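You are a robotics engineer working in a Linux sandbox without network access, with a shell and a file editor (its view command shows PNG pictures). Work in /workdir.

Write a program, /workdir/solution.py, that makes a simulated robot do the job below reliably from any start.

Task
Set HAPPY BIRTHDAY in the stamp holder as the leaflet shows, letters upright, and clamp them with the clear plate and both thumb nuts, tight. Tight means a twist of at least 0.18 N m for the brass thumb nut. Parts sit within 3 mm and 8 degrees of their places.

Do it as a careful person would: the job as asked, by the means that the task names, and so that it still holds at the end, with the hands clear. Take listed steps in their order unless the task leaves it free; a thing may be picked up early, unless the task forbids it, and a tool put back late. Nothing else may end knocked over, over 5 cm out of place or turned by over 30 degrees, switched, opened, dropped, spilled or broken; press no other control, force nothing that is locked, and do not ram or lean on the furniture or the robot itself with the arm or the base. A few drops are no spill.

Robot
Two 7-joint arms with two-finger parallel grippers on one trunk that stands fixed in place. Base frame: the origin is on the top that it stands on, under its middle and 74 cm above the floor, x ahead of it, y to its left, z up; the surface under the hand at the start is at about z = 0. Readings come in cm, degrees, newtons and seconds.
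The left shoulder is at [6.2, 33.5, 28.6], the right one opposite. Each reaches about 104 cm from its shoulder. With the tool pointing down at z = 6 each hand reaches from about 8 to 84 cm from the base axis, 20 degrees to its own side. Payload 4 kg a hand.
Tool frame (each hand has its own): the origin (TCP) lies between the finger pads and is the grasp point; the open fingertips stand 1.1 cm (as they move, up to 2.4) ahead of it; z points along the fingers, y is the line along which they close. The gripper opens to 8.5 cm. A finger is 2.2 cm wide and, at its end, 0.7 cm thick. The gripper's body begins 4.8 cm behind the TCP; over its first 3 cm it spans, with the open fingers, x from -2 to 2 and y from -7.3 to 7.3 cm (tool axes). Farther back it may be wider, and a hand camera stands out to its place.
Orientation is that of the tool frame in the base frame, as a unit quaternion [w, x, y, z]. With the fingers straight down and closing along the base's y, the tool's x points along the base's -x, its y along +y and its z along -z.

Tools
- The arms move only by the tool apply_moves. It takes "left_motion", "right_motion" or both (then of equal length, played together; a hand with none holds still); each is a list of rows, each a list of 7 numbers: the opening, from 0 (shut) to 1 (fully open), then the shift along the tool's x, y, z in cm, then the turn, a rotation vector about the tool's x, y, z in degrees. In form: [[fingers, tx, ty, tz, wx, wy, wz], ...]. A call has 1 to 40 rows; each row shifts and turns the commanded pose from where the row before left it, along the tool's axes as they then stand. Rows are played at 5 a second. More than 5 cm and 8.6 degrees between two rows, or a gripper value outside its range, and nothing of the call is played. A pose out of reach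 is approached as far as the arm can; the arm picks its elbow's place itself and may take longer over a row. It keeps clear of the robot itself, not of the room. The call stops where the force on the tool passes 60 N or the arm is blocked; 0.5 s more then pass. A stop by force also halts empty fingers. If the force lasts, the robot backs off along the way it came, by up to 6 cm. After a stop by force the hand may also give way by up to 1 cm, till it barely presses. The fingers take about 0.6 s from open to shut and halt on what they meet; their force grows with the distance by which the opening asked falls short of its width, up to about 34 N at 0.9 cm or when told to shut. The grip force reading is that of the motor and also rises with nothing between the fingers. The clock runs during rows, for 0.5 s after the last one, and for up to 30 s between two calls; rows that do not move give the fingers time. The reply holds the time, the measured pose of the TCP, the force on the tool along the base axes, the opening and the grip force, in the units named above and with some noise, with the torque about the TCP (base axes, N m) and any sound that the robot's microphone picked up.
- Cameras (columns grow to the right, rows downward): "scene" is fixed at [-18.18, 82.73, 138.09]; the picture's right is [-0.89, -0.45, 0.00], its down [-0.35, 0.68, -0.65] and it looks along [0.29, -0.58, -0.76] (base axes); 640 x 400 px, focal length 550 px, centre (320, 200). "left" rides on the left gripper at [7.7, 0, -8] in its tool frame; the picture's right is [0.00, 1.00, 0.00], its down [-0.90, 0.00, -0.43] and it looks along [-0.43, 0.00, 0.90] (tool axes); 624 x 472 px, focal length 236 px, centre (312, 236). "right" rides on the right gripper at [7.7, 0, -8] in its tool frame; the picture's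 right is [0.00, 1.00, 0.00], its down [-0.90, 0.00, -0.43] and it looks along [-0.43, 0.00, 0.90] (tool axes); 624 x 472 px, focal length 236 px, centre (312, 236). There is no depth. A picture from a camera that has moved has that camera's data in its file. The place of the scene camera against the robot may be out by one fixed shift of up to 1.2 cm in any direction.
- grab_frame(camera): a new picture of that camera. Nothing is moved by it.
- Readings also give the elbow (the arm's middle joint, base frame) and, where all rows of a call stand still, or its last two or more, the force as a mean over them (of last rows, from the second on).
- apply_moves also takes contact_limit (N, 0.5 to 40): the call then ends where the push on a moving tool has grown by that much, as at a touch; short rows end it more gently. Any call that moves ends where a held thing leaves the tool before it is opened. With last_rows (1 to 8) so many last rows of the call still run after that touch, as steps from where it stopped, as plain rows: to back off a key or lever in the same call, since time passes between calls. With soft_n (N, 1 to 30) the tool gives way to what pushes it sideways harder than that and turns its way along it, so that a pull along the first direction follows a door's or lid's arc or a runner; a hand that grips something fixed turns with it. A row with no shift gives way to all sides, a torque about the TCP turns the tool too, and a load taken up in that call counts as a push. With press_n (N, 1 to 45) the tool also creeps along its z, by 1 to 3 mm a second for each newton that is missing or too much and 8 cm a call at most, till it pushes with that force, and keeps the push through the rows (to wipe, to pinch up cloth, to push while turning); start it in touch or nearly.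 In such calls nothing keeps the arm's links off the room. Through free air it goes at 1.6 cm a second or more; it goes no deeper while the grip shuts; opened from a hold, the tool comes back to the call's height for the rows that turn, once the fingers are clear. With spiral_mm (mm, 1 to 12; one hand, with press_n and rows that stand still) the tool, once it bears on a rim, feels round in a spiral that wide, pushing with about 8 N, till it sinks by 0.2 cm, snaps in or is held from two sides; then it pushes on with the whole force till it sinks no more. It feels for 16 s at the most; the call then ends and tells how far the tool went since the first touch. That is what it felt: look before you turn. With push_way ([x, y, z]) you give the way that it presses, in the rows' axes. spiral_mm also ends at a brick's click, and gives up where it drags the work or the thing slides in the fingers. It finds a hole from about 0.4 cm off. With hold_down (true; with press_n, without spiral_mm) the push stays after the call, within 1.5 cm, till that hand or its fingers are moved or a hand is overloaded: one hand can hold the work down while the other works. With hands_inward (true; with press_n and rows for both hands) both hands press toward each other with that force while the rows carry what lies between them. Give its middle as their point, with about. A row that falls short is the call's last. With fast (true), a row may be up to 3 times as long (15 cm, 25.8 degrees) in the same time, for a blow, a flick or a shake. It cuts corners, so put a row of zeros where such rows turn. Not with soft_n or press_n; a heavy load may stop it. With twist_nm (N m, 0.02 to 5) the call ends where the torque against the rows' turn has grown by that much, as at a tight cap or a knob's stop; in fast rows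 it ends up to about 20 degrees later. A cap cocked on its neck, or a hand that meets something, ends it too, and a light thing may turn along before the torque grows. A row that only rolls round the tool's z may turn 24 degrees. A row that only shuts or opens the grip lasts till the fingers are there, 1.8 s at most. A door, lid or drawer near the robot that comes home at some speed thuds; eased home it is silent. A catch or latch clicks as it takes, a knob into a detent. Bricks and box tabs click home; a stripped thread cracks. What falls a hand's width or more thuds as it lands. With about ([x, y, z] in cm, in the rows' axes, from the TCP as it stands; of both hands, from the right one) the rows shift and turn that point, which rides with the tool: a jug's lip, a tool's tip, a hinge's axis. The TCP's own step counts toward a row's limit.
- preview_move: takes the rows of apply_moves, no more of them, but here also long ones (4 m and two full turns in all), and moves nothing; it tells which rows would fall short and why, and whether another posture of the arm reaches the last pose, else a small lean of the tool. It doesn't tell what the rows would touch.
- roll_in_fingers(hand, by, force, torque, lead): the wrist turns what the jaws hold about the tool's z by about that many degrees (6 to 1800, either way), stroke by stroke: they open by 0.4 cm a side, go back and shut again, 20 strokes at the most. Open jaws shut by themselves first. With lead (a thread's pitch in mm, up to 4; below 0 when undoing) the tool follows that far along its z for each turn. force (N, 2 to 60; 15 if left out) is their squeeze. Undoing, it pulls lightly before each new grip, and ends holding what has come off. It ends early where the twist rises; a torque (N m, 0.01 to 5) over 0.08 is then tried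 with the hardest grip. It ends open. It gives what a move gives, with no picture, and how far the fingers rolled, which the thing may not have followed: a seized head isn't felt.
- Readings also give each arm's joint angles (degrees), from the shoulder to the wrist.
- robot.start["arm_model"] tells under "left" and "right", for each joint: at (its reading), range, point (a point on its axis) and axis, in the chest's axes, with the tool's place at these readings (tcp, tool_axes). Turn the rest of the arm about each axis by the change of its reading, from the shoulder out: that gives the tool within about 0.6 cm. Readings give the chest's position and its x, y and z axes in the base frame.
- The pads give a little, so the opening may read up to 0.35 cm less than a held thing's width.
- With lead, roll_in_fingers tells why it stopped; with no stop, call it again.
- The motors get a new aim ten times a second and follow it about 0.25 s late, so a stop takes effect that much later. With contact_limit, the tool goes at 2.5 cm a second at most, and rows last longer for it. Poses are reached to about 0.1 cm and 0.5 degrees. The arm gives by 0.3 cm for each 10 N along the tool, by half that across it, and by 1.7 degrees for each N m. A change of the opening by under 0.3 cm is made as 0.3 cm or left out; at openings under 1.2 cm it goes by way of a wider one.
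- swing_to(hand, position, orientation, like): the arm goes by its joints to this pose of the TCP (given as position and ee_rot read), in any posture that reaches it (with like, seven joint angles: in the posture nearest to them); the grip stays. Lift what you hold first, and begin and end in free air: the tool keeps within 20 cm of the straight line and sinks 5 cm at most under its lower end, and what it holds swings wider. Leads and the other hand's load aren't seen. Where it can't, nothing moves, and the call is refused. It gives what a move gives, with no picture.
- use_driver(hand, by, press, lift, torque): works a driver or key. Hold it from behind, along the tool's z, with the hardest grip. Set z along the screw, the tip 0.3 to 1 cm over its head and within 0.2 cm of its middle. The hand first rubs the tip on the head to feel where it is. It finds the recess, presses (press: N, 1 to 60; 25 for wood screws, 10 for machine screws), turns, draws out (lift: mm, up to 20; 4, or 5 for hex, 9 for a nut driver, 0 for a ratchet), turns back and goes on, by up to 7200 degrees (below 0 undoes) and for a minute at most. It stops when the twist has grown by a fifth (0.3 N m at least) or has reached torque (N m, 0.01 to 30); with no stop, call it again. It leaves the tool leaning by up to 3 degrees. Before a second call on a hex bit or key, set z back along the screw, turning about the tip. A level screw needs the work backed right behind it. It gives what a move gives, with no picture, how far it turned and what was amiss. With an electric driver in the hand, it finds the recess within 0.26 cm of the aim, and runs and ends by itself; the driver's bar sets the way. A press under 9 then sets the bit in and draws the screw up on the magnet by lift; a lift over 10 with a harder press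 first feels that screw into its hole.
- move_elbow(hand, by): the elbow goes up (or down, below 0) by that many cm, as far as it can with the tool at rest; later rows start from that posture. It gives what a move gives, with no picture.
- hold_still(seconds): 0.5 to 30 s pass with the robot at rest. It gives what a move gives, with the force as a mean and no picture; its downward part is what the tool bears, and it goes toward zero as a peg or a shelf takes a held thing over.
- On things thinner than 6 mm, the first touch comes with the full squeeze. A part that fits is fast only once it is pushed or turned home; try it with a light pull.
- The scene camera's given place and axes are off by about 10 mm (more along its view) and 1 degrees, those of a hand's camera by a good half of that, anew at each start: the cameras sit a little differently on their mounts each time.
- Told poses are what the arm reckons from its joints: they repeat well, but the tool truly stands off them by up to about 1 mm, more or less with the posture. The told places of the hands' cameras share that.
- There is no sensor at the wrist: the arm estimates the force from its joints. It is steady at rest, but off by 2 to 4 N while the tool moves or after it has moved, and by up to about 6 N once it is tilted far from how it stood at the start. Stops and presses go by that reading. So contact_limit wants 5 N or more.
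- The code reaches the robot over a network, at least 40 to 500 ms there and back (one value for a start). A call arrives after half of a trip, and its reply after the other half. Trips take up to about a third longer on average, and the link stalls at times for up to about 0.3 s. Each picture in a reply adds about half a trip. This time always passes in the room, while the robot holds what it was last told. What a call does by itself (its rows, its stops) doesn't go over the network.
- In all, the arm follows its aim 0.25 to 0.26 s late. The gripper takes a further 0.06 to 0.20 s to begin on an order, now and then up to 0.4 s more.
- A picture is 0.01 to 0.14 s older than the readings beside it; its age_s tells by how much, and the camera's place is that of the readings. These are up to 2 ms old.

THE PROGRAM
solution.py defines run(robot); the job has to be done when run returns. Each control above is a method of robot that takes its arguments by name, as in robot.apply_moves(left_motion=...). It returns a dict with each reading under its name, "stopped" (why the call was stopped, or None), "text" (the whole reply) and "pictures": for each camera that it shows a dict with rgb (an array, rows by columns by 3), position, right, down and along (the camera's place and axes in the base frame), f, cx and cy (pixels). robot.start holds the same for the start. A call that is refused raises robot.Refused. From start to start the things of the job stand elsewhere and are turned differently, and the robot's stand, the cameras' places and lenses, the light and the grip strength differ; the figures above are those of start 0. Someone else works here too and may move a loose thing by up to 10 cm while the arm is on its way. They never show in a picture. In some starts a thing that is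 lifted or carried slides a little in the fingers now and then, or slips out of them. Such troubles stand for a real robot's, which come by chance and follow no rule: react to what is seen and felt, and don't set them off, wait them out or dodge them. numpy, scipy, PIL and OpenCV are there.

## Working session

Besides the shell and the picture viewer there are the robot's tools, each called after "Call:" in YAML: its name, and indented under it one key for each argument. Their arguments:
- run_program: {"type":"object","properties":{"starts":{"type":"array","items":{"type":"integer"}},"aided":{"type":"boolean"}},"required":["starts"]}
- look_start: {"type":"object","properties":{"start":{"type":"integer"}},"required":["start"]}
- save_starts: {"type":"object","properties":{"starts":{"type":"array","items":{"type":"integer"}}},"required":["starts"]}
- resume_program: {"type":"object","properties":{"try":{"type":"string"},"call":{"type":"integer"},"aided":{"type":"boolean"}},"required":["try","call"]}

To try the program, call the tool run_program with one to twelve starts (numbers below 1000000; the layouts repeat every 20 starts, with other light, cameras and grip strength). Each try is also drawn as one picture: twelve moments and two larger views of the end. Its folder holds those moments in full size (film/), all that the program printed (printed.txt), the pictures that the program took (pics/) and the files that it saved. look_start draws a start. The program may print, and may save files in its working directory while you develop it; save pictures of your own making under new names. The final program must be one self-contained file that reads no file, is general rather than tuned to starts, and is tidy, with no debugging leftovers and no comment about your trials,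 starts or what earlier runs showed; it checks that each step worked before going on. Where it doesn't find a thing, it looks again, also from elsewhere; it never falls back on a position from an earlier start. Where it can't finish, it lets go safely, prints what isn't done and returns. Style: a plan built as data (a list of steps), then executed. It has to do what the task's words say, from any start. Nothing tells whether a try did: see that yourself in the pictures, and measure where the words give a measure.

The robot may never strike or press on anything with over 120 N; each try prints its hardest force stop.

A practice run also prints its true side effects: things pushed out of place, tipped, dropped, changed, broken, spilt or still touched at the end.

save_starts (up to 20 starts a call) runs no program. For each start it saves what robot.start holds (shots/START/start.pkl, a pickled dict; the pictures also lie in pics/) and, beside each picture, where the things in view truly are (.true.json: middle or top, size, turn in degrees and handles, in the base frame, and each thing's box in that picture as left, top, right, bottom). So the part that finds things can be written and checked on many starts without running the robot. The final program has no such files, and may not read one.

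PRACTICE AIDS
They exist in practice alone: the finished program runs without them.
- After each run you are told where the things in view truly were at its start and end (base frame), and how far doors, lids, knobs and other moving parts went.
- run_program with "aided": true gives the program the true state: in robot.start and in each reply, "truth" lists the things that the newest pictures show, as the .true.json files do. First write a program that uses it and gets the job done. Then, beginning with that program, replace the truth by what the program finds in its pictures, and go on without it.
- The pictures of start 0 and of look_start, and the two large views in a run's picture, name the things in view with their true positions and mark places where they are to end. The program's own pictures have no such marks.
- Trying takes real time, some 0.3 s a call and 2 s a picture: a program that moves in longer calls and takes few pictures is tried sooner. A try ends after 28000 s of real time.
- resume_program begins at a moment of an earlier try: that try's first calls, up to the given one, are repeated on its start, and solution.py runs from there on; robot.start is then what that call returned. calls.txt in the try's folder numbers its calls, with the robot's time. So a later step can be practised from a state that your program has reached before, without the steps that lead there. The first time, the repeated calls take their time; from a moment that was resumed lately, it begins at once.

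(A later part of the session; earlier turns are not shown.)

```bash
cd /workdir && ls -la . src data && cat build.sh
```

```text
.:
total 776
drwxr-xr-x  8 agent agent   4096 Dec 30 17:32 .
drwxr-xr-x 22 root  root    4096 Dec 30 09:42 ..
-rwxr-xr-x  1 agent agent     85 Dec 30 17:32 build.sh
-rw-r--r--  1 agent agent    760 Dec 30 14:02 cal004.npy
-rw-r--r--  1 agent agent   2344 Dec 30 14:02 cal1.py
drwxr-xr-x  2 agent agent   4096 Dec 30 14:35 data
-rw-r--r--  1 agent agent   2054 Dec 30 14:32 dev_collect.py
-rw-r--r--  1 agent agent    856 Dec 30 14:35 dl.py
-rw-r--r--  1 agent agent   2475 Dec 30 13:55 explore_base.py
-rw-r--r--  1 agent agent 581435 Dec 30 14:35 glyphs.pkl
-rw-r--r--  1 agent agent    269 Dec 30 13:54 lib0.py
-rw-r--r--  1 agent agent   3135 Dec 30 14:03 meas.py
-rw-r--r--  1 agent agent    880 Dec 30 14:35 mkdata.py
-rw-r--r--  1 agent agent    568 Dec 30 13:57 mont.py
drwxr-xr-x  2 agent agent   4096 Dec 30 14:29 pics
drwxr-xr-x 18 agent agent   4096 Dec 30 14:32 runs
drwxr-xr-x 36 agent agent   4096 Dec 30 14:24 shots
-rw-r--r--  1 agent agent  83418 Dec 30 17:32 solution.py
drwxr-xr-x  2 agent agent   4096 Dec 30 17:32 src
drwxr-xr-x  3 agent agent   4096 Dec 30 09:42 start0
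-rw-r--r--  1 agent agent   1616 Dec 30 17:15 t_bench.py
-rw-r--r--  1 agent agent   1062 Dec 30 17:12 t_col.py
-rw-r--r--  1 agent agent    224 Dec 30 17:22 t_dbg.py
-rw-r--r--  1 agent agent   2379 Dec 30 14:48 t_fitglyph.py
-rw-r--r--  1 agent agent   1245 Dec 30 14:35 t_glyph.py
-rw-r--r--  1 agent agent   2021 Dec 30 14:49 t_lab.py
-rw-r--r--  1 agent agent    599 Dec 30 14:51 t_ly.py
-rw-r--r--  1 agent agent    692 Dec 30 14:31 t_mask.py
-rw-r--r--  1 agent agent   1190 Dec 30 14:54 t_parts.py
-rw-r--r--  1 agent agent   1037 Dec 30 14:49 t_side.py
-rw-r--r--  1 agent agent   2089 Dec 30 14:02 vt.py
-rw-r--r--  1 agent agent    921 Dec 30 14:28 wall.py

data:
total 146804
drwxr-xr-x 2 agent agent     4096 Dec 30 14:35 .
drwxr-xr-x 8 agent agent     4096 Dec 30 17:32 ..
-rw-r--r-- 1 agent agent 18566350 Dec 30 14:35 009_start1.pkl
-rw-r--r-- 1 agent agent  9726437 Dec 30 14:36 009_start13.pkl
-rw-r--r-- 1 agent agent  9726437 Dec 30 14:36 009_start17.pkl
-rw-r--r-- 1 agent agent  9726600 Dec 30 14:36 009_start6.pkl
-rw-r--r-- 1 agent agent 18567172 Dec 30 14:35 010_start0.pkl
-rw-r--r-- 1 agent agent  9726600 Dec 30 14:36 010_start11.pkl
-rw-r--r-- 1 agent agent 18566846 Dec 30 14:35 010_start15.pkl
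-rw-r--r-- 1 agent agent 18566350 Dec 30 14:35 010_start5.pkl
-rw-r--r-- 1 agent agent 18566513 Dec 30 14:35 010_start6.pkl
-rw-r--r-- 1 agent agent 18566513 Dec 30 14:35 010_start9.pkl

src:
total 108
drwxr-xr-x 2 agent agent  4096 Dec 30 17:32 .
drwxr-xr-x 8 agent agent  4096 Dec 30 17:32 ..
-rw-r--r-- 1 agent agent  9554 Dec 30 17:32 a_geom.py
-rw-r--r-- 1 agent agent  8944 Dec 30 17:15 b_view.py
-rw-r--r-- 1 agent agent  4043 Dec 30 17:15 c_holder.py
-rw-r--r-- 1 agent agent  6349 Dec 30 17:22 d1_labels.py
-rw-r--r-- 1 agent agent  4299 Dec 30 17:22 d2_parts.py
-rw-r--r-- 1 agent agent  5855 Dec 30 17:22 d3_fallen.py
-rw-r--r-- 1 agent agent  8086 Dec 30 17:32 d4_bench.py
-rw-r--r-- 1 agent agent  7005 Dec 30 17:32 e_arm.py
-rw-r--r-- 1 agent agent  7750 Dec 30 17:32 f_plan.py
-rw-r--r-- 1 agent agent 21533 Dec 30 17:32 g_job.py
#!/bin/bash
cd /workdir; cat src/*.py $@ > solution.py; python3 -c "import solution"
```

```bash
cd /workdir && cat src/a_geom.py src/b_view.py src/c_holder.py
```

```text
"""Set HAPPY BIRTHDAY in the stamp holder and clamp it with the clear plate and both thumb nuts.

Lengths are in cm and angles in degrees. Places are in the base frame unless said otherwise.
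The holder's own frame has x toward the tops of the letters and y toward the start of the lines.
"""
import functools
import itertools
from dataclasses import dataclass, field, replace

import cv2
import numpy as np
from scipy.ndimage import map_coordinates
from scipy.optimize import minimize
from scipy.spatial.transform import Rotation

# ---------------------------------------------------------------- the parts

LINES = (("HAPPY", 1.9), ("BIRTHDAY", -1.9))       # text and its x in the holder
SLOT_PITCH, SLOT_WIDTH, SLOT_DEPTH = 2.0, 1.6, 1.55
HOLDER_SIZE = (7.2, 22.4, 1.7)
HOLDER_TOP = 3.2
STUD_Y, STUD_HEIGHT, STUD_RADIUS = 9.8, 4.4, 0.4
BOARD_HEIGHT = 1.5
PEG_SIZE, RUBBER_SIZE = (1.5, 1.5, 4.0), (1.0, 1.0, 0.44)
PLATE_SIZE = (5.8, 22.4, 0.45)
PLATE_HOLE = 0.5
HANDLE_SIZE = (1.8, 10.0, 2.85)
NUT_RADIUS, NUT_BORE, NUT_HEIGHT = 1.39, 0.39, 1.7
NUT_SLIP = 0.8                                     # how far a nut slides over a stud before the thread takes
THREAD_LEAD, SNUG, TIGHT = 1.25, 0.08, 0.3        # mm, and N m with a margin over the 0.18 asked for
NUT, PLATE, FALLEN = "nut", "plate", "fallen peg"
LEAFLET_FOOT, LEAFLET_LEAN = 24.0, 26.0            # the leaflet leans back from behind the board

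# Wooden fittings of the board as (centre, size) in the holder's frame, z = 0 at the holder's top.
FITTINGS = (
    [((x, s * 23.9, -0.9), (3.0, 17.0, 1.6)) for x in (0.5, 7.5) for s in (1, -1)]
    + [((s * 4.2, 0.0, -1.25), (1.0, 5.0, 0.9)) for s in (1, -1)]
    + [((0.0, s * 11.8, -1.25), (5.0, 1.0, 0.9)) for s in (1, -1)]
    + [((11.5, s * 6.9, -1.3), (5.0, 1.2, 0.8)) for s in (1, -1)])
BOARD = ((6.0, 0.0, -2.45), (32.0, 80.0, 1.5))
BOARD_RIM = ([((6.0 + s * 15.7, 0.0, -2.45), (0.8, 80.0, 1.5)) for s in (1, -1)]
             + [((6.0, s * 39.7, -2.45), (32.0, 0.8, 1.5)) for s in (1, -1)])
RACK_SLOTS = np.array([(x, s * y) for x in (0.5, 7.5) for y in (17.0, 21.6, 26.2, 30.8) for s in (1, -1)])
RACK_FLOOR, PLATE_REST = 0.2, 1.25                 # a rack's slots and the resting plate's top, over the board
WORK_WIDTH = 57.0                                  # the hands keep within this to either side of the holder

# ---------------------------------------------------------------- the robot

HANDS = ("left", "right")
SIDE = {"left": 1, "right": -1}
FULL_GAP = 8.5
UPPER_ARM, FOREARM, WRIST_TO_TCP = 42.1, 31.4, 30.95
CAMERA_PLACE = np.array([7.7, 0.0, -8.0])
CAMERA_AXES = np.array([[0, 1, 0], [-0.9029, 0, -0.4299], [-0.4299, 0, 0.9029]]).T
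UP = np.array([0.0, 0.0, 1.0])


class Trouble(Exception):
    """A step did not work out; the hand is safe and the step may be tried again."""


# ---------------------------------------------------------------- geometry

def unit(v):
    return v / np.maximum(np.linalg.norm(v, axis=-1, keepdims=True), 1e-9)


def wrap(angle):
    return (angle + 180.0) % 360.0 - 180.0


def azimuth(v):
    return float(np.degrees(np.arctan2(v[1], v[0])))


def angle_between(a, b):
    return float(np.degrees(np.arccos(np.clip(unit(a) @ unit(b), -1, 1))))


def turn(axis, angle):
    return Rotation.from_euler(axis, angle, degrees=True).as_matrix()


def spin(vector):
    return cv2.Rodrigues(np.radians(np.asarray(vector, float)))[0]


@dataclass(frozen=True, eq=False)
class Frame:
    """A rigid pose: origin p and axes R."""
    p: np.ndarray
    R: np.ndarray = field(default_factory=lambda: np.eye(3))

    def __matmul__(self, other):
        return Frame(self.out(other.p), self.R @ other.R)

    def out(self, points):
        return np.asarray(points, float) @ self.R.T + self.p

    def into(self, points):
        return (np.asarray(points, float) - self.p) @ self.R

    def inverse(self):
        return Frame(-self.R.T @ self.p, self.R.T)

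    def shifted(self, shift):
        return Frame(self.p + shift, self.R)

    def nudged(self, x):
        """The frame moved by x[:3] and turned by x[3:6], both in its own axes."""
        return Frame(self.out(x[:3]), self.R @ spin(x[3:6]))

    @property
    def yaw(self):
        return azimuth(self.R[:, 0])

    @property
    def tilt(self):
        return angle_between(self.R[:, 2], UP)


def level(p, yaw=0.0):
    return Frame(np.array(p, float), turn("z", yaw))


CAMERA_MOUNT = Frame(CAMERA_PLACE, Rotation.from_matrix(CAMERA_AXES).as_matrix())
FINGERS_DOWN = np.diag([1.0, -1.0, -1.0])
CORNERS = np.array(list(itertools.product((-1, 1), repeat=3)), float)


@dataclass(frozen=True, eq=False)
class Box:
    frame: Frame
    half: np.ndarray

    @staticmethod
    def at(frame, centre, size):
        return Box(Frame(frame.out(centre), frame.R), np.array(size, float) / 2)

    def corners(self, grow=0.0):
        return self.frame.out(CORNERS * (self.half + grow))

    def top(self):
        return self.corners()[:, 2].max()

    def distance(self, points):
        """Distance from the box to each point, negative inside."""
        d = np.abs(self.frame.into(points)) - self.half
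        return np.linalg.norm(np.maximum(d, 0), axis=-1) + np.minimum(d.max(-1), 0)

    def hides(self, eye, points, grow=0.0):
        """Whether the box stands between the eye and each point."""
        start = self.frame.into(eye)
        step = self.frame.into(points) - start
        step = np.where(np.abs(step) < 1e-9, 1e-9, step)
        a, b = (-self.half - grow - start) / step, (self.half + grow - start) / step
        enter, leave = np.minimum(a, b).max(-1), np.maximum(a, b).min(-1)
        return (enter < leave) & (enter < 0.99) & (leave > 0)

    def skin(self, spacing):
        """Points all over the surface."""
        axes = [np.linspace(-h, h, int(np.ceil(2 * h / spacing)) + 1) for h in self.half]
        grid = np.stack(np.meshgrid(*axes), -1).reshape(-1, 3)
        return self.frame.out(grid[(np.abs(grid) >= self.half - 1e-6).any(1)])


@dataclass(frozen=True, eq=False)
class Aim:
    """A tool pose. yaw is where the camera stands out to, counted on through whole turns;
    lean tips the hand toward the camera's side; roll tips the line along which the fingers close."""
    p: np.ndarray
    yaw: float
    lean: float = 0.0
    roll: float = 0.0

    @staticmethod
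    def of(frame, near_yaw):
        yaw, roll, lean = Rotation.from_matrix(frame.R @ FINGERS_DOWN).as_euler("ZXY", degrees=True)
        return Aim(frame.p, near_yaw + wrap(yaw - near_yaw), lean, roll)

    @property
    def frame(self):
        R = Rotation.from_euler("ZXY", [self.yaw, self.roll, self.lean], degrees=True).as_matrix()
        return Frame(np.array(self.p, float), R @ FINGERS_DOWN)

    def toward(self, other, share):
        return Aim(*(a + (b - a) * share for a, b in zip(
            (np.asarray(self.p, float), self.yaw, self.lean, self.roll),
            (np.asarray(other.p, float), other.yaw, other.lean, other.roll))))

    def differs(self, other, shift, angle):
        turned = np.abs([self.yaw - other.yaw, self.lean - other.lean, self.roll - other.roll]).max()
        return np.linalg.norm(self.p - other.p) > shift or turned > angle

    def shifted(self, shift):
        return replace(self, p=np.asarray(self.p, float) + shift)

    def raised(self, height):
        return self.shifted(height * UP)

    def at_height(self, z):
        return self.raised(z - self.p[2])


def fingertip(gap):
    """How far the fingertips stand ahead of the TCP: they swing forward as they shut."""
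    return 1.1 + np.sqrt(5.75 ** 2 - (3.7 - (8.54 - gap) / 2) ** 2) - 4.4


def finger_boxes(gap):
    """The pads, the links behind them and the palm, in the tool frame."""
    tip, inner = fingertip(gap), gap / 2
    knuckle, heel = (inner + 0.75, tip - 4.45), (inner + 2.55, tip - 5.1)
    bars = [((inner + 0.38, tip), (inner + 0.38, tip - 3.8), 2.2, 0.76),
            ((inner + 0.55, tip - 1.0), (inner + 0.9, tip - 4.6), 2.2, 0.8),
            ((inner + 0.3, tip - 4.4), (inner + 2.8, tip - 5.3), 2.7, 1.2),
            ((knuckle[0], knuckle[1] + 0.5), (1.32, -7.75), 3.9, 1.1),
            (heel, (5.4 + gap / 10, -6.4 - gap / 3.7), 2.0, 1.3),
            ((0.0, -7.0), (4.0, -7.0), 4.0, 3.8),
            ((2.0, -7.2), (5.2 + gap / 10, -7.4 - gap / 5), 3.6, 2.6)]
    boxes = []
    for (start, end, width, thickness), s in itertools.product(bars, (1, -1)):
        a, b = (np.array([0, s * y, z]) for y, z in (start, end))
        R = np.column_stack([[1, 0, 0], np.cross(unit(b - a), [1, 0, 0]), unit(b - a)])
        boxes.append(Box(Frame((a + b) / 2, R), np.array([width, thickness, np.linalg.norm(b - a)]) / 2))
    return boxes


@functools.lru_cache(maxsize=None)
def hand_points(gap):
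    """Points on the whole hand in the tool frame, and the room that each wants around it."""
    origin = Frame(np.zeros(3))
    bulk = [Box.at(origin, (0, 0, -11.0), (7.6, 8.4, 6.4)),       # palm
            Box.at(origin, (0, 0, -24.0), (9.0, 9.0, 20.0)),      # wrist
            Box.at(origin, (7.3, 0, -10.0), (7.0, 5.0, 6.4)),     # camera
            Box.at(origin, (5.5, 0, -17.5), (7.0, 9.4, 6.0))]     # hood on the wrist
    fingers = finger_boxes(gap)
    groups = ([(box.skin(0.4), 0.0) for box in fingers[:4]] + [(box.skin(0.8), 0.2) for box in fingers[4:]]
              + [(box.skin(1.4), 0.5) for box in bulk])
    return (np.concatenate([points for points, _ in groups]),
            np.concatenate([np.full(len(points), room) for points, room in groups]))


# ---------------------------------------------------------------- pictures

class View:
    """One picture of a hand camera, with the tool pose at which it was taken."""

    def __init__(self, hand, picture, gap, mount=CAMERA_MOUNT):
        self.hand, self.gap, self.mount = hand, gap, mount
        self.rgb = cv2.GaussianBlur(picture["rgb"].astype(np.float32), (0, 0), 0.5)
        self.grey = picture["rgb"].mean(2).astype(np.float32)
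        self.focal = picture["f"]
        self.centre = np.array([picture["cx"], picture["cy"]]) - 0.5
        axes = np.column_stack([picture["right"], picture["down"], picture["along"]])
        told = Frame(np.array(picture["position"], float), Rotation.from_matrix(axes).as_matrix())
        self.tool = told @ CAMERA_MOUNT.inverse()

    @property
    def eye(self):
        return self.tool @ self.mount

    def project(self, points, eye=None):
        q = (eye or self.eye).into(points)
        return q[..., :2] / np.maximum(q[..., 2:], 0.3) * self.focal + self.centre

    def rays(self, pixels):
        flat = (np.asarray(pixels, float) - self.centre) / self.focal
        return unit(np.concatenate([flat, np.ones(flat.shape[:-1] + (1,))], -1) @ self.eye.R.T)

    def hit(self, pixels, z):
        rays, eye = self.rays(pixels), self.eye.p
        return eye + rays * (z - eye[2]) / np.minimum(rays[..., 2:], -1e-3)

    def fineness(self, point):
        """Pixels to a cm of a level face at the point."""
        eye, ray = self.eye, unit(point - self.eye.p)
        return self.focal / max(eye.into(point)[2], 1.0) * np.sqrt(max(-ray[2], 0) / max(ray @ eye.R[:, 2], 0.1))

    def cover(self, boxes, grow=0.0):
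        """The pixels that the boxes cover."""
        mask, eye = np.zeros(self.rgb.shape[:2], np.uint8), self.eye
        for box in boxes:
            corners = box.corners(grow)
            if eye.into(corners)[:, 2].max() > 1.0:
                hull = cv2.convexHull(np.round(self.project(corners, eye) * 8).astype(np.int32))
                cv2.fillConvexPoly(mask, hull, 1, shift=3)
        return mask > 0

    def open_field(self):
        """The pixels that show the room and not the robot's own fingers."""
        if getattr(self, "_field", (None,))[0] is not self.mount:
            grow = 0.5 if self.mount is CAMERA_MOUNT else 0.06
            free = ~self.cover([Box(self.tool @ b.frame, b.half) for b in finger_boxes(self.gap)], grow)
            free[:2], free[-2:], free[:, :2], free[:, -2:] = False, False, False, False
            self._field = (self.mount, free)
        return self._field[1]

    def sees(self, points, boxes=(), grow=0.0):
        eye = self.eye
        seen = lookup(self.open_field(), self.project(points, eye)) & (eye.into(points)[..., 2] > 2.0)
        for box in boxes:
            seen &= ~box.hides(eye.p, points, grow)
        return seen

    def patch(self, image, frame, half, scale):
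        """The image laid flat onto a frame's x-y plane, x up and y to the left, and what of it is seen."""
        xs, ys = ((np.arange(int(round(2 * h * scale)))[::-1] + 0.5) / scale - h for h in half)
        grid = frame.out(np.stack([*np.meshgrid(xs, ys, indexing="ij"), np.zeros((len(xs), len(ys)))], -1))
        pixels = self.project(grid).astype(np.float32)
        flat = cv2.remap(image, pixels, None, cv2.INTER_LINEAR, borderMode=cv2.BORDER_REPLICATE)
        return flat, lookup(self.open_field(), pixels)


def lookup(image, pixels):
    """The values at the nearest pixels; the border stands in for what lies outside."""
    columns = np.clip(np.rint(pixels[..., 0]), 0, image.shape[1] - 1).astype(int)
    rows = np.clip(np.rint(pixels[..., 1]), 0, image.shape[0] - 1).astype(int)
    return image[rows, columns]


def ratio(view, a, b):
    """How much stronger one colour channel is than another, whatever the brightness."""
    return np.log((view.rgb[..., a] + 10) / (view.rgb[..., b] + 10))


def peaks(score, least, size):
    return zip(*np.nonzero((score > least) & (score == cv2.dilate(score, np.ones((size, size))))))


def sample(image, pixels):
    return map_coordinates(image, [pixels[..., 1], pixels[..., 0]], order=1, mode="nearest")


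@dataclass
class Outline:
    """Points on a thing's edges, with the edges' directions and the ways toward their inner side."""
    points: np.ndarray
    along: np.ndarray
    inward: np.ndarray

    def __add__(self, other):
        return Outline(*(np.concatenate([a, b]) for a, b in zip(vars(self).values(), vars(other).values())))

    def only(self, keep):
        return Outline(self.points[keep], self.along[keep], self.inward[keep])

    def placed(self, frame):
        return Outline(frame.out(self.points), self.along @ frame.R.T, self.inward @ frame.R.T)


def rectangle(centre, size, spacing, hollow=False):
    rows = []
    for axis, sign in itertools.product((0, 1), (1, -1)):
        normal, along, reach = np.eye(3)[axis] * sign, np.eye(3)[1 - axis], size[1 - axis] / 2 - 0.25
        for t in np.linspace(-reach, reach, max(2, int(2 * reach / spacing) + 1)):
            rows.append((centre + normal * size[axis] / 2 + along * t, along, normal if hollow else -normal))
    return Outline(*(np.array(column) for column in zip(*rows)))


def circle(centre, radius, count, hollow=False):
    a = np.arange(count) * 2 * np.pi / count
    out = np.column_stack([np.cos(a), np.sin(a), 0 * a])
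    return Outline(centre + radius * out, np.cross(UP, out), out if hollow else -out)


def find_edges(view, image, outline, reach, signed=True, eye=None):
    """Search across each outline point for the steepest step, which if signed rises inward.
    Gives the pixels found, the search directions and the steps' heights."""
    start = view.project(outline.points, eye)
    along = unit(view.project(outline.points + 0.01 * outline.along, eye) - start)
    across = np.column_stack([-along[:, 1], along[:, 0]])
    inward = view.project(outline.points + 0.01 * outline.inward, eye) - start
    across *= np.where((across * inward).sum(1) < 0, -1, 1)[:, None]
    offsets = np.arange(-reach - 1.0, reach + 1.01, 0.5)
    line = start[:, None] + across[:, None] * offsets[:, None]
    strip = line[None] + np.array([-1, 0, 1])[:, None, None, None] * along[:, None]
    planes = [image] if image.ndim == 2 else [image[..., k] for k in range(image.shape[2])]
    profile = np.stack([sample(plane, strip).mean(0) for plane in planes])
    steps = profile[..., 2:] - profile[..., :-2]
    steps = steps[0] if signed else np.linalg.norm(steps, axis=0)
    best, index = steps[:, 1:-1].argmax(1) + 1, np.arange(len(start))
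    before, peak, after = (steps[index, best + k] for k in (-1, 0, 1))
    shift = np.clip(0.5 * (before - after) / np.minimum(before - 2 * peak + after, -1e-6), -1, 1)
    peak = np.where((peak >= before) & (peak >= after), peak, 0.0)
    return start + across * (offsets[best + 1] + 0.5 * shift)[:, None], across, peak


def solve(residuals, x, spread, softness, rounds=4):
    """Robust least squares; spread tells how far each unknown is expected to lie from zero."""
    x, spread = np.array(x, float), np.asarray(spread, float)
    for _ in range(rounds):
        r = residuals(x)
        J = np.column_stack([(residuals(x + step) - r) / 1e-4 for step in np.eye(len(x)) * 1e-4])
        weight = 1 / (1 + (r / softness) ** 2) / 0.5 ** 2
        x -= np.linalg.solve(J.T @ (J * weight[:, None]) + np.diag(spread ** -2),
                             J.T @ (weight * r) + x / spread ** 2)
    return x


def fit_edges(parts, place, spread, reaches, floor=3.0):
    """Fit outlines to pictures. parts holds (view, image, outline, signed); place(x, k) gives the
    thing's frame and the camera's frame for part k. Edges may seem a little fatter or thinner
    than they are, which is fitted as well. Gives x and, for each part, the share of points on an edge."""
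    x, shares = np.zeros(len(spread) + 1), np.zeros(len(parts))
    used = [(k, *part) for k, part in enumerate(parts) if len(part[2].points)]
    for reach in reaches if used else ():
        found = []
        for k, view, image, outline, signed in used:
            frame, eye = place(x[:-1], k)
            pixels, across, height = find_edges(view, image, outline.placed(frame), reach, signed, eye)
            keep = height > floor
            found.append((k, view, outline.points[keep], pixels[keep], across[keep]))

        def residuals(y):
            gaps = []
            for k, view, points, pixels, across in found:
                frame, eye = place(y[:-1], k)
                gaps.append(((view.project(frame.out(points), eye) - pixels) * across).sum(1) - y[-1])
            return gaps

        x = solve(lambda y: np.concatenate(residuals(y)), x, [*spread, 0.3], max(0.5, reach / 4), rounds=3)
        for (k, _, _, outline, _), gaps in zip(used, residuals(x)):
            shares[k] = np.sum(np.abs(gaps) < 0.8) / len(outline.points)
    return x[:-1], shares


# ---------------------------------------------------------------- the holder and the cameras' mounts

@dataclass(frozen=True)
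class Slot:
    letter: str
    x: float
    y: float


SLOTS = [Slot(letter, x, ((len(text) - 1) / 2 - k) * SLOT_PITCH)
         for text, x in LINES for k, letter in enumerate(text)]


def holder_outline():
    outline = rectangle(np.zeros(3), HOLDER_SIZE, 0.5)
    for slot in SLOTS:
        outline += rectangle(np.array([slot.x, slot.y, 0.0]), (SLOT_WIDTH, SLOT_WIDTH), 0.5, hollow=True)
    return outline


def spot_holder(view, around, half, yaws):
    """Match the pattern of the empty slots in a picture. Gives the holder's frame and the match."""
    scale, reach = 6, 13.0

    def contrast(image):
        return cv2.GaussianBlur(image, (0, 0), 0.2 * scale) - cv2.GaussianBlur(image, (0, 0), 1.2 * scale)

    flat, seen = view.patch(np.log(view.rgb[..., 2] + 20), level(around), np.add(half, reach), scale)
    flat = contrast(flat) * cv2.erode(seen.astype(np.float32), np.ones((7, 7)))
    ticks = reach - (np.arange(int(2 * reach * scale)) + 0.5) / scale
    grid = np.stack(np.meshgrid(ticks, ticks, indexing="ij"), -1)
    best = (-1.0, None)
    for yaw in yaws:
        q = grid @ turn("z", yaw)[:2, :2]
        pattern = (np.abs(q) < np.array(HOLDER_SIZE[:2]) / 2).all(-1).astype(np.float32) * 0.7
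        for slot in SLOTS:
            pattern[(np.abs(q - (slot.x, slot.y)) < SLOT_WIDTH / 2).all(-1)] = -0.3
        _, score, _, (column, row) = cv2.minMaxLoc(cv2.matchTemplate(flat, contrast(pattern), cv2.TM_CCORR_NORMED))
        if score > best[0]:
            best = (score, level(np.add(around, (half[0] - row / scale, half[1] - column / scale, 0)), yaw))
    return best[1], best[0]


def calibrate(views, holder):
    """Find how a camera truly sits on its hand, and the holder, from pictures taken all round it."""
    marks = np.array([(x, y, 0.0) for x in (-2, 2) for y in (-6, 0, 6)])
    sightings = []
    for view in views:
        frame, score = spot_holder(view, holder.p, (3, 3), holder.yaw + np.arange(-4, 4.1, 1.0))
        if score > 0.3:
            sightings.append((view, view.project(frame.out(marks))))
    if len(sightings) < 4:
        raise Trouble("the holder is not seen from enough sides")
    nominal = level((*holder.p[:2], HOLDER_TOP), holder.yaw)

    def unpack(x):
        return CAMERA_MOUNT.nudged(x[:6]), nominal.nudged(np.r_[x[6:9], 0, 0, x[9]])

    def residuals(x):
        mount, frame = unpack(x)
        return np.concatenate([(v.project(frame.out(marks), v.tool @ mount) - pixels).ravel() / 3
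                               for v, pixels in sightings])

    spread = np.array([0.6, 0.6, 1.0] + [1.0] * 3 + [3, 3, 0.3, 5])
    rough = solve(residuals, np.zeros(10), spread, 1.0, rounds=8)
    mount, frame = unpack(rough)
    outline, parts = holder_outline(), []
    for view, _ in sightings:
        view.mount = mount
        parts.append((view, view.rgb[..., 2], outline.only(view.sees(frame.out(outline.points))), True))

    def place(x, k):
        mount, frame = unpack(rough + x[:10])
        return frame, parts[k][0].tool.nudged(x[10 + 6 * k:16 + 6 * k]) @ mount

    x, shares = fit_edges(parts, place, [*spread, *([0.015] * 3 + [0.03] * 3) * len(parts)], (4, 3, 2, 1.5, 1.5))
    if shares.mean() < 0.5:
        raise Trouble("the holder's edges do not fit the pictures")
    return unpack(rough + x[:10])


def refit_holder(view, holder, others):
    """The holder as one near picture shows it, which takes up the arm's small errors there; or None."""
    outline = holder_outline()
    points = holder.out(outline.points)
    keep = view.sees(points, others, 0.08) & (np.linalg.norm(points - view.eye.p, axis=1) < 26)

    def place(x, _):
        return holder.nudged(np.r_[x[:3], 0, 0, x[3]]), view.eye

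    x, shares = fit_edges([(view, view.rgb[..., 2], outline.only(keep), True)], place,
                          (0.2, 0.2, 0.02, 0.5), (3, 2, 1.5))
    return place(x, 0)[0] if keep.sum() > 25 and shares[0] > 0.5 else None
```

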